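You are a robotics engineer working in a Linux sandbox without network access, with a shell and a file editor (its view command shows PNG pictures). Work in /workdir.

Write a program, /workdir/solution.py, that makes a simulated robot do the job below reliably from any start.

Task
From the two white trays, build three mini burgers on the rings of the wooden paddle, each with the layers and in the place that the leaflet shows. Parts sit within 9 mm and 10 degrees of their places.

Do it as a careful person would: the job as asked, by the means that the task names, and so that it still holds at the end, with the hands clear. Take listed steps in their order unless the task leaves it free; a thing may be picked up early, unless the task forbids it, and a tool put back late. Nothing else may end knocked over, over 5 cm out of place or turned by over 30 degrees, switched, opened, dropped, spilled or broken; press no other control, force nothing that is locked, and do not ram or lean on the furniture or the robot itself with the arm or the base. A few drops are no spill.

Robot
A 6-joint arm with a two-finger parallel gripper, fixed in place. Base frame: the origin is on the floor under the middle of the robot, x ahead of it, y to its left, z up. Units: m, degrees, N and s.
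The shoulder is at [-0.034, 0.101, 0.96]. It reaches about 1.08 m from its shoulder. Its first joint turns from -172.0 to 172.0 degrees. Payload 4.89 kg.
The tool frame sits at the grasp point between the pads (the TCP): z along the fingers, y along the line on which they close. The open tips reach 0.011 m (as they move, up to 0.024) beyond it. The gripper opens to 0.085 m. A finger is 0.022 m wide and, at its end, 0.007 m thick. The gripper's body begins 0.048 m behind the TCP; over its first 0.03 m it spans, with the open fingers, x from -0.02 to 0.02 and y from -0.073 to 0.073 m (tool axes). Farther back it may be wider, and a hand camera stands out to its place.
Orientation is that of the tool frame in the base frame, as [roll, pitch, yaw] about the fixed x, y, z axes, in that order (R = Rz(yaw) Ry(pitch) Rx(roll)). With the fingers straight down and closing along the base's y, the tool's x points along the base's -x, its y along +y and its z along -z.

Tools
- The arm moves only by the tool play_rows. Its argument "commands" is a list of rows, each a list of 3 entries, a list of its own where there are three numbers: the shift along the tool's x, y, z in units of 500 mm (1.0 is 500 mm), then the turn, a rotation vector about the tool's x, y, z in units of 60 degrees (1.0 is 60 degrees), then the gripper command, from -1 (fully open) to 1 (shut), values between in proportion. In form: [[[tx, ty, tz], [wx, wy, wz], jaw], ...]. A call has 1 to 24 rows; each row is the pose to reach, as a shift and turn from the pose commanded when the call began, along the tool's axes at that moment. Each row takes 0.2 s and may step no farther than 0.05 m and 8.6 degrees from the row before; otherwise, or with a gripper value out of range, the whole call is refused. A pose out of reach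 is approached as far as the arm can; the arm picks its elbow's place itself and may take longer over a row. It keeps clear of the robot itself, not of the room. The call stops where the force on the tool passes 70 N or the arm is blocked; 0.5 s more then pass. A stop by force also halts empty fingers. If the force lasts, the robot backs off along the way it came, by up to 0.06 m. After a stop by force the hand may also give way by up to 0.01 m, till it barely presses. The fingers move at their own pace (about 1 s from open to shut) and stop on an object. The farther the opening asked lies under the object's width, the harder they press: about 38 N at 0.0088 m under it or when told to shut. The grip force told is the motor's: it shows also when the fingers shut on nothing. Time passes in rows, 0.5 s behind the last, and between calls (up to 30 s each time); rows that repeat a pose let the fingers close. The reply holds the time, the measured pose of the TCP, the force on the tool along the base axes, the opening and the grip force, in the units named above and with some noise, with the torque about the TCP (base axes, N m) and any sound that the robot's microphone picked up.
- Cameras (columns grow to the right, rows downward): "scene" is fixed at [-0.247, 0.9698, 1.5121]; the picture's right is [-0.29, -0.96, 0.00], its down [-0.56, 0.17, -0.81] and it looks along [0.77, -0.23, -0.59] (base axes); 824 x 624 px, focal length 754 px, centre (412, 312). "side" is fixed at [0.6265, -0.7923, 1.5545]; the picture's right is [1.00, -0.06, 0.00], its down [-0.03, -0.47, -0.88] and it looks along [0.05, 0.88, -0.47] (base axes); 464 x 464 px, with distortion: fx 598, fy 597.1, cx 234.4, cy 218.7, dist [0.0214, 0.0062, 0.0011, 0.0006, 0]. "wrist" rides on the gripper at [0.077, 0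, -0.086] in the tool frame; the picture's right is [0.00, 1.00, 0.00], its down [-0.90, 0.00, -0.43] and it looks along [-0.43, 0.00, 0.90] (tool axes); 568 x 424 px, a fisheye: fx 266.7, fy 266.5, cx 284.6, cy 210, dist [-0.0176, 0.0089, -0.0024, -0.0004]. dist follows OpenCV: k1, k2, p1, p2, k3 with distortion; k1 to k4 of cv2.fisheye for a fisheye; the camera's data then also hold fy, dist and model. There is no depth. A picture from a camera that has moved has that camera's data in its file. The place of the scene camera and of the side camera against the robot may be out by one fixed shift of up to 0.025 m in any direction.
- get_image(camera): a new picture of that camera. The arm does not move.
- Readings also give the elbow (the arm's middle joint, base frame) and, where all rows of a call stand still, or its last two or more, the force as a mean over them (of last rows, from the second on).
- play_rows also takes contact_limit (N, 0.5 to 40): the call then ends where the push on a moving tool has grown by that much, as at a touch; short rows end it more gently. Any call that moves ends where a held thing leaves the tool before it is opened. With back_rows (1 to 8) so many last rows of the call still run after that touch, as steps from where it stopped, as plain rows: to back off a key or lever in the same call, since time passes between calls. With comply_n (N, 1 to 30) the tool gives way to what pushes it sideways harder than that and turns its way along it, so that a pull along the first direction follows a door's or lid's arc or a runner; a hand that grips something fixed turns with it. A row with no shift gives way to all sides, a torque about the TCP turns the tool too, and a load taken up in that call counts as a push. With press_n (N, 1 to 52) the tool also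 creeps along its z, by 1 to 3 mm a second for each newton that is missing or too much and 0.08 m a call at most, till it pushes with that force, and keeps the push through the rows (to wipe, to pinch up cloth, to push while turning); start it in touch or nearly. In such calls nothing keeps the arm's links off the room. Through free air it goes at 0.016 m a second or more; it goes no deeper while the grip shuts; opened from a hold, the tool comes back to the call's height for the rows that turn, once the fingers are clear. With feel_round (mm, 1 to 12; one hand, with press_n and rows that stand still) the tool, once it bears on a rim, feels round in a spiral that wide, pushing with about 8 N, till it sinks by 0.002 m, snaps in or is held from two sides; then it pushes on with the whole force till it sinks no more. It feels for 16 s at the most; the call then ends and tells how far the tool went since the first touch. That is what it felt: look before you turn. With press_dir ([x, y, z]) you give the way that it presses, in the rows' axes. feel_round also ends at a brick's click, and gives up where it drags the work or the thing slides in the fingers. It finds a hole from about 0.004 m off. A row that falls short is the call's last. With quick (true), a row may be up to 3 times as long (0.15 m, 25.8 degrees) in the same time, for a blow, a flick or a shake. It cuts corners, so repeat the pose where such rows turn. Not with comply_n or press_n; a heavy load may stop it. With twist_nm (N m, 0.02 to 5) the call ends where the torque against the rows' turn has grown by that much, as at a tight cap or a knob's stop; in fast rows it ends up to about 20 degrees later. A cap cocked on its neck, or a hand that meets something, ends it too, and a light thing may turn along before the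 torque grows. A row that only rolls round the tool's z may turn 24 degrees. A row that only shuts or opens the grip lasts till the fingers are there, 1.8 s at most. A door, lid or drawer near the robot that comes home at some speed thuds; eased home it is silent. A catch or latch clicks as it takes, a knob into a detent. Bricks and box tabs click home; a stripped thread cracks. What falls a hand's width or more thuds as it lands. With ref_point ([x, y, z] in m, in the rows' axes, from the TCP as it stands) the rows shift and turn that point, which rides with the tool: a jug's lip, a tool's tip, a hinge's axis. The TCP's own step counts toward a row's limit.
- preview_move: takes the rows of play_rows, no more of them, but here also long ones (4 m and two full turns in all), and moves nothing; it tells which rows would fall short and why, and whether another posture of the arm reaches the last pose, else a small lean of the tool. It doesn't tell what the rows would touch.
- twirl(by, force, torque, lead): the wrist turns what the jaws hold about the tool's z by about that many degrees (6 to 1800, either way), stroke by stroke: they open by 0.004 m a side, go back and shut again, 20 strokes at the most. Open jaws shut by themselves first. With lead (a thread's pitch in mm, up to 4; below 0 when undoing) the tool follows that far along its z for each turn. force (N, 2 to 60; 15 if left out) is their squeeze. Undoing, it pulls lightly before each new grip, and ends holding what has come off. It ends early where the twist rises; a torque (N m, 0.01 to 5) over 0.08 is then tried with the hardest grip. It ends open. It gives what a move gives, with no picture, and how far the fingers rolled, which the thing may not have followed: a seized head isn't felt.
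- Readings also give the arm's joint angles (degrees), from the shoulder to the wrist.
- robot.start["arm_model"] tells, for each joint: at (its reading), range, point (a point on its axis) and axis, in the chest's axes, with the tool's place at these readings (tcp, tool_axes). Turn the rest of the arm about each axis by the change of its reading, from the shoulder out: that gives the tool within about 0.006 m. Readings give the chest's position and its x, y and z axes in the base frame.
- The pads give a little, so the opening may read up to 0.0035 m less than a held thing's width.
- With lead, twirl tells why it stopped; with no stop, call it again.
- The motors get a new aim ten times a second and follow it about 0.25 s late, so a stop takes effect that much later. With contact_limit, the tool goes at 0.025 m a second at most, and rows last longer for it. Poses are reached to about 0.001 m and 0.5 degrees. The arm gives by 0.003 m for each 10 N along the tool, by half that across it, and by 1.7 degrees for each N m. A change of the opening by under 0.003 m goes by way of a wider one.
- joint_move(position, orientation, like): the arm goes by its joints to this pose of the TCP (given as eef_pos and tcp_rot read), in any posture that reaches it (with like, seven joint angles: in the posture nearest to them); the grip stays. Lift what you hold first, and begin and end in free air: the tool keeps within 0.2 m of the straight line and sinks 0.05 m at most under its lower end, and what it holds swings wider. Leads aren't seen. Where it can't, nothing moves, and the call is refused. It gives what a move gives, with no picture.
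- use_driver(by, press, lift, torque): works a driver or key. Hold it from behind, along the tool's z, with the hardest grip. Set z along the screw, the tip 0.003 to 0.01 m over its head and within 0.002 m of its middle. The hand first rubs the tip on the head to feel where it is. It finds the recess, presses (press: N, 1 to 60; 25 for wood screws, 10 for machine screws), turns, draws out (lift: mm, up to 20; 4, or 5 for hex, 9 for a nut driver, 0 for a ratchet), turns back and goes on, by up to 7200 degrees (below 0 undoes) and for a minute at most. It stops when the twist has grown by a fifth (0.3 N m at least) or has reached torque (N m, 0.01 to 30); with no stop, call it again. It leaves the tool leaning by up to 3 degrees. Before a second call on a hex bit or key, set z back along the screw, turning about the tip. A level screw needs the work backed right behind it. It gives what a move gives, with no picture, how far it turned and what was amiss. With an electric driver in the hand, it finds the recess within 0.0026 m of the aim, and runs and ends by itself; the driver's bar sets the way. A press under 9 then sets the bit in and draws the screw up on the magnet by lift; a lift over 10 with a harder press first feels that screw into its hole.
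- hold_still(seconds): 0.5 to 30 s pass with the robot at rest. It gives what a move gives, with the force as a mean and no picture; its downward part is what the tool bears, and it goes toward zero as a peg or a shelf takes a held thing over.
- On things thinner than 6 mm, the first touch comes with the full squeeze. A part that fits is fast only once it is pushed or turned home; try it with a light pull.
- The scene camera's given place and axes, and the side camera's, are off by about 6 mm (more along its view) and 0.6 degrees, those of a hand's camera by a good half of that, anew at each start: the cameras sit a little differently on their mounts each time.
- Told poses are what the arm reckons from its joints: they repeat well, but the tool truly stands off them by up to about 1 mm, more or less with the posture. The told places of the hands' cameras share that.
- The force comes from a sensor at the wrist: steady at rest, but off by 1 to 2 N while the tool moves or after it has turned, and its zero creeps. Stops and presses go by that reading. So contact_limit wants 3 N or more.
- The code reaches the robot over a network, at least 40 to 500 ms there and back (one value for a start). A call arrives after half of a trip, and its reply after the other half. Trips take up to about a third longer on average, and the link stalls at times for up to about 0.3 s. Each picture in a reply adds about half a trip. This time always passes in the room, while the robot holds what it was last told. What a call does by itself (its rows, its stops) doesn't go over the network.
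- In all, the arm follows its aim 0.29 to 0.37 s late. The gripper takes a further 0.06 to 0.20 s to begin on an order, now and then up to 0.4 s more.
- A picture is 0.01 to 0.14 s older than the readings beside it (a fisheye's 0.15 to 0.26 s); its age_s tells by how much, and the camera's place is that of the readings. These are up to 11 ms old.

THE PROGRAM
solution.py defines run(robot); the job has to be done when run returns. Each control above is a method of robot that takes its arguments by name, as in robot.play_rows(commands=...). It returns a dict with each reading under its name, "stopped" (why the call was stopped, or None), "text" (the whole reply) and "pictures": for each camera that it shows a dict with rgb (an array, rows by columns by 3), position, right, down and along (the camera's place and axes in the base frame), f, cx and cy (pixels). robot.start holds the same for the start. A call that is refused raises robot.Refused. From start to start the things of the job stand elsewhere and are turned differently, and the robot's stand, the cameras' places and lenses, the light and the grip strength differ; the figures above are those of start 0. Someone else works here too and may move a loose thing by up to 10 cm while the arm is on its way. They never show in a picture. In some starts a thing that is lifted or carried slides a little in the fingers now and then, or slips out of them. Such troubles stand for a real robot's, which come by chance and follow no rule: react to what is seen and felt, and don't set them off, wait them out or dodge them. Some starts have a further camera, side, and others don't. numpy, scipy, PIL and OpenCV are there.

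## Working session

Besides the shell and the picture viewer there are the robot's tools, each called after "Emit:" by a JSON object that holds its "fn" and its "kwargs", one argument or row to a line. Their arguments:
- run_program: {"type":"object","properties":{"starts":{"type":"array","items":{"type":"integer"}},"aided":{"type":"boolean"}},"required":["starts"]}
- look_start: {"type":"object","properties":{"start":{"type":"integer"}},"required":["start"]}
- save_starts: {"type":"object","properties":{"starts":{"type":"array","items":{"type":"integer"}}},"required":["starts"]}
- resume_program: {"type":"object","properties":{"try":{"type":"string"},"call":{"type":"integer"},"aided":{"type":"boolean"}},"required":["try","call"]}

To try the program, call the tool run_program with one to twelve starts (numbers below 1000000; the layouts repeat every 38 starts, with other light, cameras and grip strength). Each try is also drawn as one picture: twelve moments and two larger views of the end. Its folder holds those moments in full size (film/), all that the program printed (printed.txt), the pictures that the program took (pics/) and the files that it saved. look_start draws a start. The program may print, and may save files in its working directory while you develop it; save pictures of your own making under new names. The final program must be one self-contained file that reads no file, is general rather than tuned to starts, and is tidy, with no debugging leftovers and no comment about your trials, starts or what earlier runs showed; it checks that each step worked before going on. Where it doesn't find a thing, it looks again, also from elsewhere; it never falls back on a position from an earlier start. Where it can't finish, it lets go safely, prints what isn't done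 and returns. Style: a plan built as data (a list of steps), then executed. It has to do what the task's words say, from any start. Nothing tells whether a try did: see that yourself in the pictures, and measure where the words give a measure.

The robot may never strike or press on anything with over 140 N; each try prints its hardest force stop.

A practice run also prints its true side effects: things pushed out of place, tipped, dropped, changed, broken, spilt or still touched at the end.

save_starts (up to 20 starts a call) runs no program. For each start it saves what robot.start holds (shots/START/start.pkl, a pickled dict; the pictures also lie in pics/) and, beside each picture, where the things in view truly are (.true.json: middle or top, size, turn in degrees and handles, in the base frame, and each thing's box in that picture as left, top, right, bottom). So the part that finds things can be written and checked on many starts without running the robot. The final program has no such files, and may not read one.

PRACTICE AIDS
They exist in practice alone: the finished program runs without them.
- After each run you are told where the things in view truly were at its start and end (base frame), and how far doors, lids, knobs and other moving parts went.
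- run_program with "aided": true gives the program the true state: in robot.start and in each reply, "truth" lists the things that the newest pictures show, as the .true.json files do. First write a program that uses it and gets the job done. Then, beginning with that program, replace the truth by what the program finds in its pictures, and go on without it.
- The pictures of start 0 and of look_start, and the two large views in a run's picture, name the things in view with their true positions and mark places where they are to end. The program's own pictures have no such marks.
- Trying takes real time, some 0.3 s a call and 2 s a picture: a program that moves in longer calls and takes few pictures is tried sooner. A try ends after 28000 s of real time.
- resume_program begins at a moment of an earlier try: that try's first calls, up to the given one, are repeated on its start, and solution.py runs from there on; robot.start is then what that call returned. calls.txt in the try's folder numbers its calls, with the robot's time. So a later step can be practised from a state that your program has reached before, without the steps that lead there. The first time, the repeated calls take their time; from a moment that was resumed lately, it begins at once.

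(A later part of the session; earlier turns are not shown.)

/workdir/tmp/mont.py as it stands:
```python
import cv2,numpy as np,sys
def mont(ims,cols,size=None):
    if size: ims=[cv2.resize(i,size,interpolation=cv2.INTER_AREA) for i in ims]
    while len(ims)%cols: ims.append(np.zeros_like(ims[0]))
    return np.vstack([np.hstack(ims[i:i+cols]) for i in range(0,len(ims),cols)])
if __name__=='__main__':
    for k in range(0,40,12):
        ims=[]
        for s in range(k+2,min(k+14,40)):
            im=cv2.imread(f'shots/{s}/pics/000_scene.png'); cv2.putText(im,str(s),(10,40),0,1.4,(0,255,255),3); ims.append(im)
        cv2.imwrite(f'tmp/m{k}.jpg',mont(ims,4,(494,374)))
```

```bash
cd /workdir; cat dev/p3_hand.py dev/p4_arm.py; cat dev/trace.py dev/tools.py
```

```text
# -------------------------------------------------------------------------------------- moving

FINGER_WIDTH, FINGER_THICKNESS, FULL_GAP = 0.022, 0.007, 0.085
USUAL_REACH = 0.021
CAMERA_IN_HAND = np.array([0.077, 0.0, -0.086])


def tip_reach(gap):
    """How far the fingertips stand beyond the TCP at that opening."""
    return float(np.interp(gap, [0, 0.042, 0.053, 0.0644, 0.0725, 0.085], [0.024, 0.0225, 0.0208, 0.018, 0.0157, 0.011]))


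@dataclass
class Hand:
    """The gripper as the readings give it, and the part that it holds."""
    position: np.ndarray
    axes: np.ndarray
    gap: float
    load: Part = None

    def hides(self, eye, points):
        """Which of the points lie behind the fingers, the palm or the load, as seen from eye."""
        origin, ray = (eye - self.position) @ self.axes, (points - eye) @ self.axes
        hidden = np.zeros(points.shape[:-1], bool)
        for x, tip in ((0.013, tip_reach(self.gap) + 0.003), (0.0, tip_reach(self.gap) + 0.003),
                       (-0.012, tip_reach(self.gap) + 0.003), (0.021, -0.015)):
            scale = (x - origin[0]) / np.minimum(ray[..., 0], -1e-6)
            y, z = np.abs(origin[1] + scale * ray[..., 1]), origin[2] + scale * ray[..., 2]
            outer = self.gap / 2 + 0.013 + np.where(z < -0.005, 0.04, 0)
            hidden |= (z < tip) & (y < outer) & ((y > self.gap / 2 - 0.003) | (z < -0.04))
        if self.load is not None:
            middle = self.load.foot + UP * self.load.kind.height / 2
            crossing = eye + (points - eye) * ((middle[2] - eye[2]) / (points[..., 2:] - eye[2]))
            hidden |= np.linalg.norm(crossing - middle, axis=-1) < self.load.kind.radius + 0.008
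        return hidden


class Setback(Exception):
    """A step did not go as planned."""


@dataclass
class Pose:
    """A pose of the hand: the point between the fingertips' lowest edges, the yaw of the camera's
    side, and how far the fingers lean towards that side."""
    point: np.ndarray
    yaw: float
    lean: float = 0.0

    @property
    def axes(self):
        upright = np.c_[heading(self.yaw), heading(self.yaw - 90), -UP]
        return upright @ Rotation.from_euler("y", self.lean, degrees=True).as_matrix()

    @property
    def tcp(self):
        lowest_edge = self.axes @ [-FINGER_WIDTH / 2, 0, USUAL_REACH]
        inset = np.interp(self.lean, [0, 15, 30], [FINGER_WIDTH / 2, 0.006, 0.003])
        return self.point - lowest_edge - inset * heading(self.yaw)

    def at(self, point):
        return replace(self, point=np.asarray(point, float))

    def at_height(self, z):
        return self.at(at_height(self.point, z))


class Arm:
    """Moves the hand and keeps its newest readings."""

    MAX_ROWS, ROW_SHIFT, ROW_TURN = 24, 0.04, 7.0
    TOUCH_FORCE = 3.5

    def __init__(self, robot):
        self.robot, self.reading, self.gap_order = robot, robot.start, FULL_GAP
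        model = robot.start["arm_model"]
        points, across = np.array(model["point"]), np.array(model["axis"][1])
        self.pivot = points[0] + robot.start["chest position"]
        self.stretch = sum(np.linalg.norm(np.cross(points[i + 1] - points[i], across)) for i in (2, 3))
        self.side_offset = (points[5] - points[0]) @ across
        self.wrist_length = abs((points[6] - points[5]) @ model["axis"][5])
        self.hand_length = abs((model["tcp"] - points[5]) @ model["axis"][6])

    @property
    def hand(self):
        axes = Rotation.from_euler("xyz", self.reading["tcp_rot"], degrees=True).as_matrix()
        return Hand(np.array(self.reading["eef_pos"]), axes, self.reading["finger_gap"])

    @property
    def pose(self):
        hand = self.hand
        yaw = np.degrees(np.arctan2(hand.axes[1, 1], hand.axes[0, 1])) + 90
        pose = Pose(np.zeros(3), yaw, np.degrees(np.arcsin(hand.axes[2, 0])))
        return pose.at(hand.position - pose.tcp)

    def bearing(self, point):
        return np.degrees(np.arctan2(point[1] - self.pivot[1], point[0] - self.pivot[0]))

    def posture(self, pose):
        """The first joint's angle, the last joint's turn, and the share of its stretch that the arm needs."""
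        wrist = pose.tcp - self.hand_length * pose.axes[:, 2]
        first = self.bearing(wrist) - np.degrees(np.arcsin(self.side_offset / max(level_distance(wrist, self.pivot), 0.2)))
        across = heading(first + 90)
        outward = np.cross(pose.axes[:, 2], across)
        outward /= np.linalg.norm(outward)
        forearm_end = wrist - self.wrist_length * outward - self.side_offset * across
        last = np.degrees(np.arccos(np.clip(-outward @ pose.axes[:, 0], -1, 1)))
        return first, last, np.linalg.norm(forearm_end - self.pivot) / self.stretch

    def can_reach(self, pose):
        _, last, stretch = self.posture(pose)
        return last < 160 and stretch < 0.985

    def within_reach(self, pose):
        """The pose, drawn towards the robot as far as need be."""
        while self.posture(pose)[2] > 0.99 and level_distance(pose.point, self.pivot) > 0.3:
            pose = pose.at(pose.point - 0.002 * heading(self.bearing(pose.point)))
        return pose

    def unwound_yaw(self, pose):
        """The pose's yaw, counted so that no turn between two poses passes the last joint's stop."""
        first = self.posture(pose)[0]
        return first + (pose.yaw - first) % 360

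    def play(self, poses, **options):
        """Runs one row for each pose; returns why the call was stopped, if it was."""
        hand, jaw = self.hand, float(np.clip(1 - 2 * self.gap_order / FULL_GAP, -1, 1))
        rows = [[((pose.tcp - hand.position) @ hand.axes / 0.5).tolist(),
                 (Rotation.from_matrix(hand.axes.T @ pose.axes).as_rotvec(degrees=True) / 60).tolist(), jaw]
                for pose in poses]
        self.reading = self.robot.play_rows(commands=rows, **options)
        return self.reading["stopped"]

    def leg(self, start, goal, pace):
        """Poses from start to goal, one for each row, easing in and out."""
        turn, tilt = self.unwound_yaw(goal) - self.unwound_yaw(start), goal.lean - start.lean
        length = max(np.linalg.norm(goal.point - start.point) / (pace * self.ROW_SHIFT), np.hypot(turn, tilt) / self.ROW_TURN)
        count = int(length + 2)
        speeds = np.minimum(1, np.minimum(np.arange(count) + 1, count - np.arange(count)) / 2)
        return [self.within_reach(Pose(start.point + s * (goal.point - start.point), start.yaw + s * turn, start.lean + s * tilt))
                for s in np.cumsum(speeds) / speeds.sum()]

    def travel(self, *waypoints, pace=1.0):
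        """Goes through the waypoints in free air and comes to rest."""
        calls = [[]]
        for start, goal in zip([self.pose, *waypoints], waypoints):
            poses = self.leg(start, goal, pace)
            if calls[-1] and len(calls[-1]) + len(poses) >= self.MAX_ROWS:
                calls.append([])
            calls[-1] += poses
        calls[-1].append(calls[-1][-1])
        for poses in calls:
            for first in range(0, len(poses), self.MAX_ROWS):
                stopped = self.play(poses[first:first + self.MAX_ROWS])
                if stopped:
                    raise Setback(f"the move ended early ({stopped})")

    def feel_down(self, goal, overshoot):
        """Comes down on goal, creeping near it and on past it by overshoot; tells whether it touched."""
        start = self.pose.point[2]
        slow_from = min(start, goal.point[2] + 0.003)
        creeping = np.linspace(slow_from, goal.point[2] - overshoot, 2 + int((0.003 + overshoot) / 0.0012))
        nearing = np.linspace(start, slow_from, min(self.MAX_ROWS - len(creeping), int((start - slow_from) / 0.004) + 1),
                              endpoint=False)
        return bool(self.play([goal.at_height(z) for z in (*nearing, *creeping)], contact_limit=self.TOUCH_FORCE))

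    def set_gap(self, gap):
        """Opens or shuts the fingers on the spot."""
        self.gap_order = gap
        self.reading = self.robot.play_rows(commands=[[[0, 0, 0], [0, 0, 0], 1 - 2 * gap / FULL_GAP]] * 4)




# ---- development trace
import functools, time, sys, pickle
_log=open('trace.txt','w'); _st={'cook':None,'n':0,'d':0}
def _f(x):
    if isinstance(x,Part): return f"<{x.kind.name} {np.round(x.foot,4).tolist()}{' perched' if x.perched else ''}>"
    if isinstance(x,Kind): return x.name
    if isinstance(x,Pose): return f"P({np.round(x.point,4).tolist()},{x.yaw:.0f},{x.lean:.0f})"
    if isinstance(x,Board): return f"B({np.round(x.centre,4).tolist()},{x.yaw:.1f})"
    if isinstance(x,View): return f"V{getattr(x,'n','?')}"
    if isinstance(x,np.ndarray): return str(np.round(x,4).tolist())
    if isinstance(x,(list,tuple)): return '['+', '.join(map(_f,x))+']'
    if isinstance(x,(float,np.floating)): return f"{x:.4g}"
    if isinstance(x,(Cook,Arm)): return ''
    return str(x)
def _w(s):
    c=_st['cook']; _log.write(f"{c.arm.reading['t'] if c else 0:6.1f} {s}\n"); _log.flush()
def _wrap(owner,name,extra=None,enter=False):
    fn=owner[name] if isinstance(owner,dict) else getattr(owner,name)
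    @functools.wraps(fn)
    def g(*a,**k):
        if a and isinstance(a[0],Cook): _st['cook']=a[0]
        if enter: _w(f"> {name} {_f(a)}")
        try: r=fn(*a,**k)
        except Exception as e:
            if name=='perform': _w(f"!! {name} {e!r}")
            raise
        if not enter: _w(f"  {name} {_f(a)} -> {_f(r)} {extra(a,r) if extra else ''}")
        elif extra: _w(f"< {name} {extra(a,r)}")
        return r
    owner.__setitem__(name,g) if isinstance(owner,dict) else setattr(owner,name,g)
_look=Cook.look; _views=[]
def _lk(self,*a,**k):
    v=_look(self,*a,**k); _st['n']+=1; v.n=_st['n']; h=v.hand
    _views.append((h.position,h.axes,h.gap,h.load and (h.load.kind.name,h.load.foot),self.mount)); pickle.dump(_views,open('views.pkl','wb')); return v
Cook.look=_lk
def _cf(a,r):
    ft,fit=fit_part([a[0]],a[1],a[2],a[3] if len(a)>3 else .008)
    u={k.name:unlikeness(a[0],k,ft+UP*(a[1].height-k.height)/2) for k in KINDS.values()}; o=u.pop(a[1].name); b=min(u,key=u.get)
    return f"d={1000*level_distance(ft,a[2]):.1f} fit={fit:.2f} unl={o:.1f} rival={u[b]:.1f} {b} by={sys._getframe(2).f_code.co_name}"
for _n in ('perform','pick','place','search_near','free_hand','inspect'): _wrap(Cook,_n,enter=True)
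_wrap(Cook,'survey',lambda a,r:_f(a[0].table.loose)+_f(a[0].table.trays)+str(a[0].table.missing()),enter=True)
_wrap(Cook,'choose_grip',lambda a,r:f"room={1000*a[0].table.clearance(hand_outline(r.at(r.point-UP*.003),2*(a[1].kind.radius+FINGER_ROOM)),a[1]):.1f}")
_wrap(Cook,'paddle_in_place')
_wrap(Arm,'feel_down',lambda a,r:f"dz={1000*(a[0].pose.point[2]-a[1].point[2]):.1f} dxy={1000*level_distance(a[0].pose.point,a[1].point):.1f} gap={a[0].hand.gap} F={a[0].reading['contact_force']}")
_wrap(Arm,'set_gap',lambda a,r:f"{a[0].hand.gap} {a[0].reading['gripper_force']}")
_play=Arm.play
def _pl(self,*a,**k):
    r=_play(self,*a,**k); t=self.reading['text']
    odd=[l for l in t.split('\n') if not l.startswith(('t:','eef','tcp','contact','torque','finger','gripper','joint','elbow','chest')) and 'by as much as was asked' not in l]
    if odd: _w(f"  NOTE {odd} at {_f(self.pose)} gap {self.hand.gap}")
    return r
Arm.play=_pl
_wrap(globals(),'confirm',_cf)
for _n in ('fit_paddle','fit_tray','calibrate_mount','find_parts','rough_paddle'): _wrap(globals(),_n)
import numpy as np, cv2, json, glob, sys, types, pickle
sys.path.insert(0,'/workdir/tmp')
from mont import mont
def src(): return ''.join(open(f).read() for f in sorted(glob.glob('/workdir/dev/p[0-9]_*.py')))
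S=types.ModuleType('S'); sys.modules['S']=S; exec(compile(src(),'/workdir/dev/all.py','exec'),S.__dict__); open('/workdir/dev/all.py','w').write(src())
NAMES={'mini bun bottom':'bun bottom','mini bun top':'bun top','fried mini patty':'patty','cheese round':'cheese','small tomato slice':'tomato','onion slice':'onion','cucumber slice':'cucumber'}
def pic(path):
    path=path.rsplit('.',1)[0] if path.endswith(('.png','.json')) else path
    d=json.load(open(path+'.json')); d['rgb']=cv2.imread(path+'.png')[:,:,::-1].copy(); return d
def view(path,gap=.085,mount=np.zeros(6)):
    d=pic(path); hand=None
    if 'wrist' in path:
        a=np.radians(25.4); C=np.array([[0,1,0],[-np.cos(a),0,-np.sin(a)],[-np.sin(a),0,np.cos(a)]]).T
        R=np.array([d['right'],d['down'],d['along']]).T@C.T
        hand=S.Hand(np.array(d['position'])-R@[.077,0,-.086],R,gap)
    return S.View(d,hand,mount)
def truth(s):
    th={}
    for f in glob.glob(f'/workdir/shots/{s%38}/pics/*.true.json'):
        for t in json.load(open(f))['things']: th[(t['name'],tuple(t['centre']))]=t
    return list(th.values())
def true_paddle(s):
    t=[t for t in truth(s) if 'paddle' in t['name']][0]
    return S.Board(S.at_height(np.array(t['centre'])-.022*S.heading(t['yaw']),.816),t['yaw'],S.PADDLE_SIZE)
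def u8(c): return np.clip(c[...,::-1]*230,0,255).astype(np.uint8).copy()
np.set_printoptions(precision=4,suppress=True,linewidth=160)
```

```bash
cd /workdir; cat dev/p5_job.py
```

```text
# ------------------------------------------------------------------------------------- the job

HIGH_LOOK_Z, LOW_LOOK_Z = TABLE_Z + 0.34, TABLE_Z + 0.16
HOVER = 0.06            # fingertips over a part's foot while it is looked at
FINGER_ROOM = 0.005     # between each open finger and the part
SQUEEZE = 0.0065        # the opening asked for, under the part's width
TIP_CLEARANCE = 0.001   # between the shut fingertips and what the part lies on
AIM, LIMIT = 0.002, 0.005   # off its ring: what is corrected before letting go, and afterwards
TRIES_PER_STEP = 7


@dataclass(frozen=True)
class Step:
    """Lay a part of this kind on that ring, as the given layer from below."""
    kind: Kind
    ring: int
    layer: int

    def __str__(self):
        return f"{self.kind.name} as layer {self.layer + 1} on ring {self.ring + 1}"


def make_plan():
    return [Step(KINDS[name], ring, layer) for layer, names in enumerate(LEAFLET) for ring, name in enumerate(names)]


def hand_outline(pose, gap):
    """Points on the lower outside of the hand: fingertips, finger links, knuckles, palm and camera."""
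    half, tip = gap / 2, tip_reach(gap)
    edges = [((-0.011, 0.011), half, tip), ((-0.011, 0.011), half + FINGER_THICKNESS, tip),
             ((-0.016, 0.016), half + 0.022, -0.018), ((-0.02, 0.02), 0.073, -0.04),
             ((-0.04, 0.04), 0.03, -0.07), ((0.06, 0.105), 0.02, -0.066)]
    points = [(x, side * y, z) for xs, y, z in edges for x in np.linspace(*xs, 5) for side in (-1, 1)]
    return pose.tcp + np.array(points) @ pose.axes.T


class Table:
    """What is known of the things on the table."""

    def __init__(self):
        self.paddle, self.trays, self.loose = None, [], []
        self.stacks = [[], [], []]

    def stack_top(self, ring):
        return ring_centre(self.paddle, ring) + UP * sum(part.kind.height for part in self.stacks[ring])

    def stacked(self):
        return [part for stack in self.stacks for part in stack]

    def clear_height(self):
        """The height at which the fingertips and their load pass over all the food."""
        return max([TABLE_Z + HOVER, *(part.top[2] + 0.025 for part in self.stacked() + self.loose)])

    def move_paddle(self, paddle):
        for ring, stack in enumerate(self.stacks):
            for part in stack:
                part.foot = part.foot + ring_centre(paddle, ring) - ring_centre(self.paddle, ring)
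        self.paddle = paddle

    def ground(self, point):
        """The height of the paddle, tray or table under a part at that point."""
        if self.paddle.outside(point) < 0:
            return PADDLE_Z
        return TRAY_FLOOR_Z if any(tray.outside(point) < 0 for tray in self.trays) else TABLE_Z

    def add(self, part, measured_height=True):
        ground = self.ground(part.foot)
        part.perched = measured_height and part.foot[2] > ground + 0.006
        if not part.perched:
            part.foot = at_height(part.foot, ground)
        self.loose.append(part)

    def missing(self):
        """The kinds of which fewer are known than the leaflet needs."""
        return (Counter(name for names in LEAFLET for name in names)
                - Counter(part.kind.name for part in self.loose + self.stacked()))

    def clearance(self, points, target):
        """How far the points keep from all things but target, sideways or upwards."""
        gaps = [(np.linalg.norm((points - part.foot)[:, :2], axis=1) - part.kind.radius, part.top[2])
                for part in self.loose + self.stacked() if part is not target]
        gaps += [(np.abs(tray.outside(points) + TRAY_RIM_WIDTH / 2) - TRAY_RIM_WIDTH / 2, TRAY_RIM_Z) for tray in self.trays]
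        gaps += [(board.outside(points), PADDLE_Z) for board in (self.paddle, handle_of(self.paddle))]
        return min((np.maximum(aside, points[:, 2] - top).min() for aside, top in gaps if top > target.foot[2] + 0.002),
                   default=np.inf)


class Cook:
    """Carries out the steps of the plan."""

    def __init__(self, robot):
        self.robot, self.arm, self.table = robot, Arm(robot), Table()
        self.mount = np.zeros(6)
        self.load = self.load_origin = None

    # Looking

    def look(self, past_load=False):
        hand = self.arm.hand
        if past_load:
            hand.load = Part(self.load.kind, self.arm.pose.point)
        return View(self.robot.get_image(camera="wrist")["pictures"]["wrist"], hand, self.mount)

    def go_over(self, pose):
        """Goes to a pose above the food, rising first if the hand is low."""
        now, pose = self.arm.pose, self.arm.within_reach(pose)
        clear = self.table.clear_height()
        self.arm.travel(*(end.at_height(clear) for end in (now, pose) if end.point[2] < clear - 0.003), pose)

    def look_from(self, spot, z, yaw=None):
        """A picture with the camera over spot and the fingertips at height z."""
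        yaw = self.arm.bearing(spot) + 180 if yaw is None else yaw
        self.go_over(Pose(at_height(spot, z) - CAMERA_IN_HAND[0] * heading(yaw), yaw))
        return self.look(past_load=self.load is not None)

    def sweep(self, bearings, turn=180):
        """Pictures from high above, on an arc round the robot."""
        self.go_over(self.arm.pose.at_height(HIGH_LOOK_Z))
        if abs(self.arm.bearing(self.arm.pose.point) - bearings[-1]) < abs(self.arm.bearing(self.arm.pose.point) - bearings[0]):
            bearings = bearings[::-1]
        return [self.look_from(self.arm.pivot + 0.8 * heading(bearing), HIGH_LOOK_Z, bearing + turn) for bearing in bearings]

    def spot_paddle(self):
        """The paddle's rough place, from the fixed cameras or else from a sweep of the hand's."""
        for camera in ("scene", "side"):
            if camera in self.robot.start["pictures"]:
                paddle = rough_paddle([View(self.robot.get_image(camera=camera)["pictures"][camera])], self.arm.pivot, 1.1)
                if paddle and level_distance(paddle.centre, self.arm.pivot) < 1.0:
                    paddle = rough_paddle(self.sweep([self.arm.bearing(paddle.centre)]), paddle.centre, 0.4)
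                    if paddle:
                        return paddle
        paddle = rough_paddle(self.sweep(np.arange(-100.0, 101, 25)), self.arm.pivot, 1.1)
        if paddle is None:
            raise Setback("the paddle is not to be seen")
        return paddle

    def calibrate(self):
        """Finds the bare paddle and, from its rings, how the camera sits on the hand."""
        paddle = self.spot_paddle()
        inward = self.arm.bearing(paddle.centre) + 180
        views = [self.look_from(paddle.centre + 0.03 * heading(inward + turn), PADDLE_Z + height, inward + turn)
                 for turn, height in ((0, 0.2), (90, 0.09), (0, 0.11), (-90, 0.09))]
        paddle = rough_paddle(views[2:], paddle.centre, 0.35)
        if paddle is None:
            raise Setback("the paddle is not where it was seen")
        mount, paddle, error = calibrate_mount(views, paddle)
        if error > 1.0:
            raise Setback("the pictures of the paddle's rings do not agree")
        self.mount, self.table.paddle = mount, paddle

    def survey(self):
        """Maps the loose parts and the trays from high up, then from closer; again if parts are missing."""
        table, views = self.table, []
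        middle = self.arm.bearing(table.paddle.centre)
        for bearings, turn in ((np.arange(-36, 37, 18), 180), (np.arange(-60, 61, 15), 90)):
            views += self.sweep(middle + bearings, turn)
            parts = find_parts(views, known=table.stacked())
            here = self.arm.pose.point
            for part in sorted(parts, key=lambda part: level_distance(part.foot, here)):
                if not any(view.position[2] < HIGH_LOOK_Z and view.shows(part.foot, 33) for view in views):
                    views.append(self.look_from(part.foot - 0.07 * heading(self.arm.bearing(part.foot)), LOW_LOOK_Z))
            parts = find_parts(views, known=table.stacked())
            if parts and len(table.trays) < 2:
                table.trays = find_trays(views, table.paddle.centre, parts)
            table.loose = []
            for part in parts:
                table.add(part)
            if not table.missing():
                return

    def search_near(self, point):
        """Maps anew what lies round a point, also on top of other things."""
        table, bearing = self.table, self.arm.bearing(point)
        self.arm.gap_order = FULL_GAP
        z = max(LOW_LOOK_Z, table.clear_height() + 0.06)
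        views = [self.look_from(point - back * heading(bearing) + aside * heading(bearing + 90), z, bearing + 180)
                 for back, aside in ((0.05, -0.07), (0.1, 0.0), (0.05, 0.07))]
        heights = np.arange(TABLE_Z + 0.01, table.clear_height(), 0.022)
        parts = find_parts(views, heights, known=table.stacked())
        table.loose = [old for old in table.loose if sum(view.shows(old.foot, 35) for view in views) < 2
                       and all(level_distance(old.foot, part.foot) > 0.02 for part in parts)]
        for part in parts:
            table.add(part)

    def along_paddle(self, pose):
        """The pose turned the shorter way so that the fingers close across the paddle."""
        now = self.arm.unwound_yaw(self.arm.pose)
        return min((replace(pose, yaw=self.table.paddle.yaw + turn) for turn in (0, 180)),
                   key=lambda turned: (not self.arm.can_reach(turned), abs(self.arm.unwound_yaw(turned) - now)))

    def view_paddle(self):
        """Looks at the whole paddle and follows it if it was moved."""
        table = self.table
        for height in (0.1, 0.2, 0.1, 0.2):
            pose = self.along_paddle(Pose(at_height(table.paddle.centre, table.clear_height() + height), 0.0))
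            view = self.look_from(pose.point + 0.055 * heading(pose.yaw), pose.point[2], pose.yaw)
            rough = rough_paddle([view], table.paddle.centre, 0.32)
            if rough is None:
                continue
            paddle, fit = fit_paddle(view, rough)
            moved = level_distance(paddle.centre, table.paddle.centre) > 0.02
            if fit > MIN_FIT:
                table.move_paddle(paddle)
                if not moved:
                    return view
        raise Setback("the paddle is not to be seen")

    def inspect(self):
        """Checks the top of each stack; one that is off its place or gone counts as not laid."""
        table, view = self.table, self.view_paddle()
        for ring, stack in enumerate(table.stacks):
            if not stack:
                continue
            part = stack[-1]
            place = table.stack_top(ring) - UP * part.kind.height
            foot = confirm(view, part.kind, place, 0.012)
            if foot is None or level_distance(foot, place) > LIMIT:
                closer = self.look_from(place, table.clear_height() + 0.02, self.arm.pose.yaw)
                foot = confirm(closer, part.kind, place, 0.022)
            if foot is None:
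                print(f"The {part.kind.name} is not to be seen on ring {ring + 1}.")
                stack.pop()
                self.search_near(place)
                continue
            part.foot = foot
            if level_distance(foot, place) > LIMIT:
                print(f"The {part.kind.name} lies {1000 * level_distance(foot, place):.0f} mm off ring {ring + 1}.")
                table.add(stack.pop())

    def paddle_in_place(self, view):
        """Whether a close picture shows the paddle where it was."""
        paddle = self.table.paddle
        seen_as, fit = fit_paddle(view, paddle)
        grid = level_grid(paddle.centre, 0.16, 0.004)
        colours, seen = view.sample(grid)
        surface = seen & (paddle.outside(grid) < -0.003) & (view.slant(grid) < 55)
        under_hand = (self.arm.pose.point - paddle.centre) @ heading(paddle.yaw)
        return (fit > MIN_FIT and food_coloured(colours)[surface].mean() > 0.9
                and level_distance(seen_as.point(under_hand), paddle.point(under_hand)) < 0.003)

    def refresh(self, view, part):
        """Updates a part and what lies round it from a close picture; False if the part is gone."""
        table = self.table
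        foot = confirm(view, part.kind, part.foot)
        if foot is None:
            return False
        part.foot = foot
        for other in table.loose:
            if other is not part and view.shows(other.foot, 40):
                foot = confirm(view, other.kind, other.foot)
                other.foot = other.foot if foot is None else foot
        for newcomer in find_parts([view], known=table.loose + table.stacked()):
            if table.paddle.outside(newcomer.foot) > 0.015 and level_distance(newcomer.foot, part.foot) > 0.04:
                table.add(newcomer, measured_height=False)
        return True

    # Handling

    def choose_grip(self, part, blocked):
        """The most upright pose within reach that leaves the fingers room round the part."""
        arm, gap, best = self.arm, 2 * (part.kind.radius + FINGER_ROOM), (-np.inf, None)
        now, bearing = arm.unwound_yaw(arm.pose), arm.bearing(part.foot)
        for lean in (0, 15, 24, 32, 40, 48):
            for yaw in np.arange(0, 360, 5.0):
                pose = Pose(part.foot, yaw, lean)
                if not (arm.can_reach(pose) and arm.can_reach(pose.at(part.foot + UP * HOVER))):
                    continue
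                room = self.table.clearance(hand_outline(pose.at(part.foot - UP * 0.003), gap), part)
                camera_beyond = (pose.tcp + pose.axes @ CAMERA_IN_HAND - part.foot) @ heading(arm.bearing(self.table.paddle.centre))
                score = (3000 * min(room, 0.003) + 500 * min(room, 0.012) - 0.15 * lean
                         - 0.01 * abs(arm.unwound_yaw(pose) - now) - 300 * max(camera_beyond - 0.035, 0)
                         - 30 * sum(abs(wrap(2 * (yaw - other))) < 50 for other in blocked))
                best = max(best, (score, pose), key=lambda entry: entry[0])
        if best[1] is None:
            self.table.loose.remove(part)
            raise Setback(f"a {part.kind.name} lies out of reach")
        return best[1]

    def choose_part(self, step):
        """The loose part to use: one that lies on the paddle if there is such, else the nearest."""
        if not any(part.kind is step.kind for part in self.table.loose):
            self.survey()
        parts = [part for part in self.table.loose if part.kind is step.kind]
        if not parts:
            raise Setback(f"no {step.kind.name} is to be seen")
        return min(parts, key=lambda part: (self.table.paddle.outside(part.foot) > part.kind.radius and not part.perched,
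                                            level_distance(part.foot, self.table.stack_top(step.ring))))

    def line_up(self, part, blocked):
        """Brings the open fingers over the part and returns the grip, as a fresh picture has it."""
        self.arm.gap_order = 2 * (part.kind.radius + FINGER_ROOM)
        grip = self.choose_grip(part, blocked)
        for _ in range(3):
            self.go_over(grip.at(part.foot + UP * HOVER))
            if not self.refresh(self.look(), part):
                self.table.loose.remove(part)
                self.search_near(part.foot)
                raise Setback(f"the {part.kind.name} is not where it was")
            hovering, grip = grip, self.choose_grip(part, blocked)
            if abs(wrap(grip.yaw - hovering.yaw)) <= 5 and grip.lean == hovering.lean:
                return grip
        return hovering.at(part.foot)

    def pick(self, part):
        """Feels for the surface beside the part, grips it just above that and checks its width."""
        arm, width, blocked = self.arm, 2 * part.kind.radius, []
        for allowance in (0.0025, 0.0025, 0.0045, part.kind.height / 2):
            grip = self.line_up(part, blocked)
            tips_open, tips_shut = ((tip_reach(gap) - USUAL_REACH) * np.cos(np.radians(grip.lean))
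                                    for gap in (arm.hand.gap, width))
            if part.perched:
                touched = arm.feel_down(grip.at(part.foot + UP * (tips_shut + TIP_CLEARANCE)), 0.0)
            else:
                touched = arm.feel_down(grip.at(part.foot + UP * tips_open), 0.008)
            surface = arm.pose.point[2] - tips_open if touched else part.foot[2]
            if surface < part.foot[2] + allowance:
                break
            blocked.append(grip.yaw)
        else:
            raise Setback(f"the fingers find no room round the {part.kind.name}")
        grip = grip.at_height(surface + tips_shut + TIP_CLEARANCE)
        arm.travel(grip)
        arm.set_gap(width - SQUEEZE)
        if not -0.0035 < arm.hand.gap - width < 0.0025:
            gap = arm.hand.gap
            self.let_go(width)
            self.search_near(part.foot)
            raise Setback(f"the fingers shut to {1000 * gap:.0f} mm on the {part.kind.name}")
        self.table.loose.remove(part)
        self.load, self.load_origin = part, grip

    def holding(self):
        return self.load is not None and self.arm.hand.gap > 2 * self.load.kind.radius - SQUEEZE + 0.0015

    def carry(self, goal):
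        """Lifts the load and takes it over goal, round the stacks rather than over them."""
        table, now = self.table, self.arm.pose
        z = max(table.clear_height(), goal.point[2] + 0.025)
        route = [goal.at_height(z)]
        self.arm.travel(now.at_height(max(z, now.point[2])), *route, pace=0.7)
        if not self.holding():
            raise Setback(f"the {self.load.kind.name} has left the fingers")

    def let_go(self, width):
        self.arm.set_gap(width + 2 * FINGER_ROOM)
        self.load = None
        self.arm.travel(self.arm.pose.at(self.arm.pose.point + UP * 0.04), pace=0.5)

    def place(self, step):
        """Sets the load down on its stack by touch, centres it by sight and lets go."""
        arm, table, part = self.arm, self.table, self.load
        goal = self.along_paddle(self.load_origin.at(table.stack_top(step.ring)))
        self.carry(goal)
        if not self.paddle_in_place(self.look(past_load=True)):
            self.view_paddle()
            goal = self.along_paddle(goal.at(table.stack_top(step.ring)))
            self.carry(goal)
        top = table.stack_top(step.ring)
        goal = goal.at(top + UP * (TIP_CLEARANCE + tip_reach(2 * part.kind.radius) - USUAL_REACH))
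        for _ in range(3):
            touched = arm.feel_down(goal, 0.006)
            if not self.holding():
                raise Setback(f"the {part.kind.name} has left the fingers")
            if not touched or arm.pose.point[2] > goal.point[2] + 0.007:
                raise Setback(f"the {part.kind.name} did not meet its stack at the expected height")
            foot = confirm(self.look(), part.kind, top, 0.014)
            if foot is None or level_distance(foot, top) < AIM:
                break
            goal = goal.at(at_height(arm.pose.point + top - foot, goal.point[2]))
            arm.travel(arm.pose.at(arm.pose.point + UP * 0.004))
        else:
            raise Setback(f"the {part.kind.name} does not come to its place")
        self.let_go(2 * part.kind.radius)
        part.foot = top
        table.stacks[step.ring].append(part)

    def free_hand(self):
        """Puts a load back where it came from, or looks where it went if it has left the fingers."""
        if self.load is None:
            return
        width = 2 * self.load.kind.radius
        try:
            if self.holding():
                self.carry(self.load_origin)
                self.arm.feel_down(self.load_origin, 0.015)
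        finally:
            spot = self.arm.pose.point
            self.let_go(width)
        self.search_near(spot)

    # The plan

    def done(self, step):
        return len(self.table.stacks[step.ring]) > step.layer

    def perform(self, step, recheck):
        if self.table.paddle is None:
            self.calibrate()
        if recheck:
            self.free_hand()
        self.pick(self.choose_part(step))
        self.place(step)
        self.inspect()

    def execute(self, plan):
        """Works on the first open step until none is left; a ring whose step keeps failing is given up."""
        tries, given_up, troubled = Counter(), set(), False
        while step := next((step for step in plan if not self.done(step) and step.ring not in given_up), None):
            tries[step] += 1
            if tries[step] > TRIES_PER_STEP:
                given_up.add(step.ring)
                continue
            try:
                self.perform(step, troubled)
                troubled = False
            except (Setback, self.robot.Refused) as setback:
                print(f"Setback with the {step}: {setback}.")
                troubled = True

    def withdraw(self):
        self.free_hand()
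        self.arm.gap_order = FULL_GAP
        bearing = self.arm.bearing(self.arm.pose.point)
        self.go_over(Pose(at_height(self.arm.pivot + 0.55 * heading(bearing), HIGH_LOOK_Z), bearing + 180))


def run(robot):
    plan, cook = make_plan(), Cook(robot)
    cook.execute(plan)
    try:
        cook.withdraw()
    except (Setback, robot.Refused) as setback:
        print(f"The hand could not withdraw: {setback}.")
    left = [str(step) for step in plan if not cook.done(step)]
    print("Not done: " + "; ".join(left) + "." if left else "All three burgers are built.")
```

```bash
cd /workdir/runs/006_start0; cat printed.txt | head -60; wc trace.txt; awk '$1<130' trace.txt | cut -c1-420 | head -60; nproc; free -g
```

```text
The bun bottom is not to be seen on ring 1.
Setback with the bun bottom as layer 1 on ring 3: the paddle is not to be seen.
Setback with the bun bottom as layer 1 on ring 3: the paddle is not to be seen.
Setback with the tomato as layer 2 on ring 3: the paddle is not to be seen.
Setback with the tomato as layer 2 on ring 3: the tomato did not meet its stack at the expected height.
Setback with the tomato as layer 2 on ring 3: the tomato did not meet its stack at the expected height.
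Setback with the tomato as layer 2 on ring 3: the tomato did not meet its stack at the expected height.
Setback with the tomato as layer 2 on ring 3: the tomato did not meet its stack at the expected height.
Setback with the tomato as layer 2 on ring 3: the tomato did not meet its stack at the expected height.
Setback with the tomato as layer 2 on ring 3: the tomato did not meet its stack at the expected height.
Setback with the cheese as layer 3 on ring 1: the cheese did not meet its stack at the expected height.
Setback with the cheese as layer 3 on ring 1: the fingers shut to 46 mm on the cheese.
Setback with the cheese as layer 3 on ring 1: the cheese did not meet its stack at the expected height.
Setback with the cheese as layer 3 on ring 1: the cheese did not meet its stack at the expected height.
Setback with the cheese as layer 3 on ring 1: the cheese did not meet its stack at the expected height.
Setback with the cheese as layer 3 on ring 1: the cheese did not meet its stack at the expected height.
Setback with the cheese as layer 3 on ring 1: the move ended early (stopped in row 11: the held thing left the tool; the commanded pose is now the measured one).
Setback with the patty as layer 3 on ring 2: the patty did not meet its stack at the expected height.
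Setback with the bun top as layer 6 on ring 2: the bun top does not come to its place.
Not done: tomato as layer 2 on ring 3; cheese as layer 3 on ring 1; patty as layer 3 on ring 3; patty as layer 4 on ring 1; onion as layer 4 on ring 3; onion as layer 5 on ring 1; cucumber as layer 5 on ring 3; bun top as layer 6 on ring 1; bun top as layer 6 on ring 3.
  636  8197 61198 trace.txt
   0.0 > perform [, bun bottom as layer 1 on ring 1, False]
   0.0   rough_paddle [[V?], [0.0599, 0.0, 0.9601], 1.1] -> B([0.7199, 0.564, 0.816],-44.0) 
   5.8   rough_paddle [[V1], [0.7199, 0.564, 0.816], 0.4] -> B([0.6719, 0.592, 0.816],-44.0) 
  20.8   rough_paddle [[V4, V5], [0.6719, 0.592, 0.816], 0.35] -> B([0.6719, 0.596, 0.816],-44.0) 
  20.8   fit_paddle [V2, B([0.6719, 0.596, 0.816],-44.0), 0.015] -> [B([0.6717, 0.5964, 0.816],-44.9), 0.627] 
  20.8   fit_paddle [V3, B([0.6719, 0.596, 0.816],-44.0), 0.015] -> [B([0.6732, 0.6, 0.816],-45.2), 0.7306] 
  20.8   fit_paddle [V4, B([0.6719, 0.596, 0.816],-44.0), 0.015] -> [B([0.6718, 0.5971, 0.816],-45.0), 0.6959] 
  20.8   fit_paddle [V5, B([0.6719, 0.596, 0.816],-44.0), 0.015] -> [B([0.6688, 0.5987, 0.816],-45.1), 0.7268] 
  20.8   calibrate_mount [[V2, V3, V4, V5], B([0.6719, 0.596, 0.816],-44.0)] -> [[0.0016, 0.001, -0.0018, -0.0017, 0.0024, 0.0005], B([0.671, 0.5995, 0.816],-45.0), 0.08391] 
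  20.8 > survey []
  39.6   find_parts [[V6, V7, V8, V9, V10]] -> [<tomato [0.9594, 0.0989, 0.8]>, <bun top [0.5293, 0.5522, 0.7984]>, <bun top [0.4396, 0.6483, 0.8013]>, <bun top [0.5312, 0.7495, 0.8002]>, <cheese [0.681, 0.4194, 0.8011]>, <onion [0.5923, 0.4755, 0.802]>, <patty [0.4697, 0.8052, 0.7987]>, <cheese [0.8149, 0.2761, 0.8009]>, <cucumber [0.7708, 0.3754, 0.8052]>, <patty [0.4253, 0.7562, 0.8029]>, <bun bottom [0.3443, 0.93
  59.1   find_parts [[V6, V7, V8, V9, V10, V11, V12, V13, V14, V15, V16]] -> [<bun top [0.5288, 0.5525, 0.7997]>, <tomato [0.959, 0.099, 0.7996]>, <cheese [0.6805, 0.4195, 0.8009]>, <bun top [0.5383, 0.7486, 0.7953]>, <patty [0.3777, 0.7086, 0.8007]>, <cheese [0.8149, 0.2766, 0.8017]>, <patty [0.4739, 0.8085, 0.7962]>, <onion [0.591, 0.4754, 0.8004]>, <patty [0.4267, 0.7584, 0.7964]>, <bun top [0.4371, 0.6476, 0.8028
  59.1   fit_tray [[V7, V6, V15, V8], B([0.863, 0.3235, 0.809],-45.0), 0.02] -> [B([0.8538, 0.3235, 0.809],-44.6), 0.2247] 
  59.1   fit_tray [[V9, V11, V13, V12], B([0.419, 0.7595, 0.809],-45.0), 0.02] -> [B([0.426, 0.7534, 0.809],-43.2), 0.3882] 
  91.1   find_parts [[V6, V7, V8, V9, V10, V11, V12, V13, V14, V15, V16, V17, V18, V19, V20, V21, V22, V23, V24, V25]] -> [<bun top [0.528, 0.5527, 0.7988]>, <cheese [0.6805, 0.4198, 0.8012]>, <bun top [0.5383, 0.7486, 0.7953]>, <patty [0.3777, 0.7086, 0.8007]>, <patty [0.4739, 0.8085, 0.7962]>, <onion [0.591, 0.4754, 0.8004]>, <tomato [1.0563, 0.2418, 0.794]>, <patty [0.4267, 0.7584, 0.7964]>, <bun top [0.4371, 0.64
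 107.9   find_parts [[V6, V7, V8, V9, V10, V11, V12, V13, V14, V15, V16, V17, V18, V19, V20, V21, V22, V23, V24, V25, V26, V27, V28]] -> [<tomato [0.9594, 0.0993, 0.7989]>, <bun top [0.528, 0.5527, 0.7988]>, <cheese [0.6805, 0.4195, 0.8006]>, <cheese [0.815, 0.2766, 0.8016]>, <patty [0.8627, 0.3252, 0.7997]>, <bun top [0.5357, 0.7485, 0.7983]>, <tomato [1.0553, 0.241, 0.797]>, <patty [0.4742, 0.8088, 0.7958]>, <onion
 107.9 < survey [<tomato [0.9594, 0.0993, 0.8]>, <bun top [0.528, 0.5527, 0.8]>, <cheese [0.6805, 0.4195, 0.8]>, <cheese [0.815, 0.2766, 0.804]>, <patty [0.8627, 0.3252, 0.804]>, <bun top [0.5357, 0.7485, 0.804]>, <tomato [1.0553, 0.241, 0.8]>, <patty [0.4742, 0.8088, 0.804]>, <onion [0.591, 0.4754, 0.8]>, <patty [0.3788, 0.7082, 0.804]>, <patty [0.4266, 0.7585, 0.804]>, <cucumber [0.9712, 0.3138, 0.804]>, <bun top [
 107.9 > pick [, <bun bottom [0.4074, 0.8669, 0.804]>]
 107.9   choose_grip [, <bun bottom [0.4074, 0.8669, 0.804]>, []] -> P([0.4074, 0.8669, 0.804],85,48) room=2.8
 119.2   confirm [V29, bun bottom, [0.4074, 0.8669, 0.804]] -> [0.4086, 0.8638, 0.804] d=3.4 fit=0.69 unl=0.3 rival=4.8 cheese by=refresh
 119.2   confirm [V29, bun bottom, [0.3443, 0.9387, 0.8]] -> [0.3444, 0.9356, 0.8] d=3.1 fit=0.64 unl=0.7 rival=5.4 cheese by=refresh
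 119.2   find_parts [[V29]] -> [] 
 119.2   choose_grip [, <bun bottom [0.4086, 0.8638, 0.804]>, []] -> P([0.4086, 0.8638, 0.804],85,32) room=3.2
 121.5   confirm [V30, bun bottom, [0.4086, 0.8638, 0.804]] -> [0.4086, 0.865, 0.804] d=1.2 fit=0.69 unl=0.1 rival=4.2 cheese by=refresh
 121.5   confirm [V30, bun bottom, [0.3444, 0.9356, 0.8]] -> [0.3445, 0.9354, 0.8] d=0.2 fit=0.70 unl=0.3 rival=4.7 cheese by=refresh
 121.5   find_parts [[V30]] -> [] 
 121.5   choose_grip [, <bun bottom [0.4086, 0.865, 0.804]>, []] -> P([0.4086, 0.865, 0.804],85,32) room=3.2
 126.7   feel_down [, P([0.4086, 0.865, 0.8015],85,32), 0.008] -> True dz=0.9 dxy=0.5 gap=0.0644 F=[0.0, -0.2, 0.7]
2
               total        used        free      shared  buff/cache   available
Mem:               3           0           3           0           0           3
Swap:              0           0           0
```

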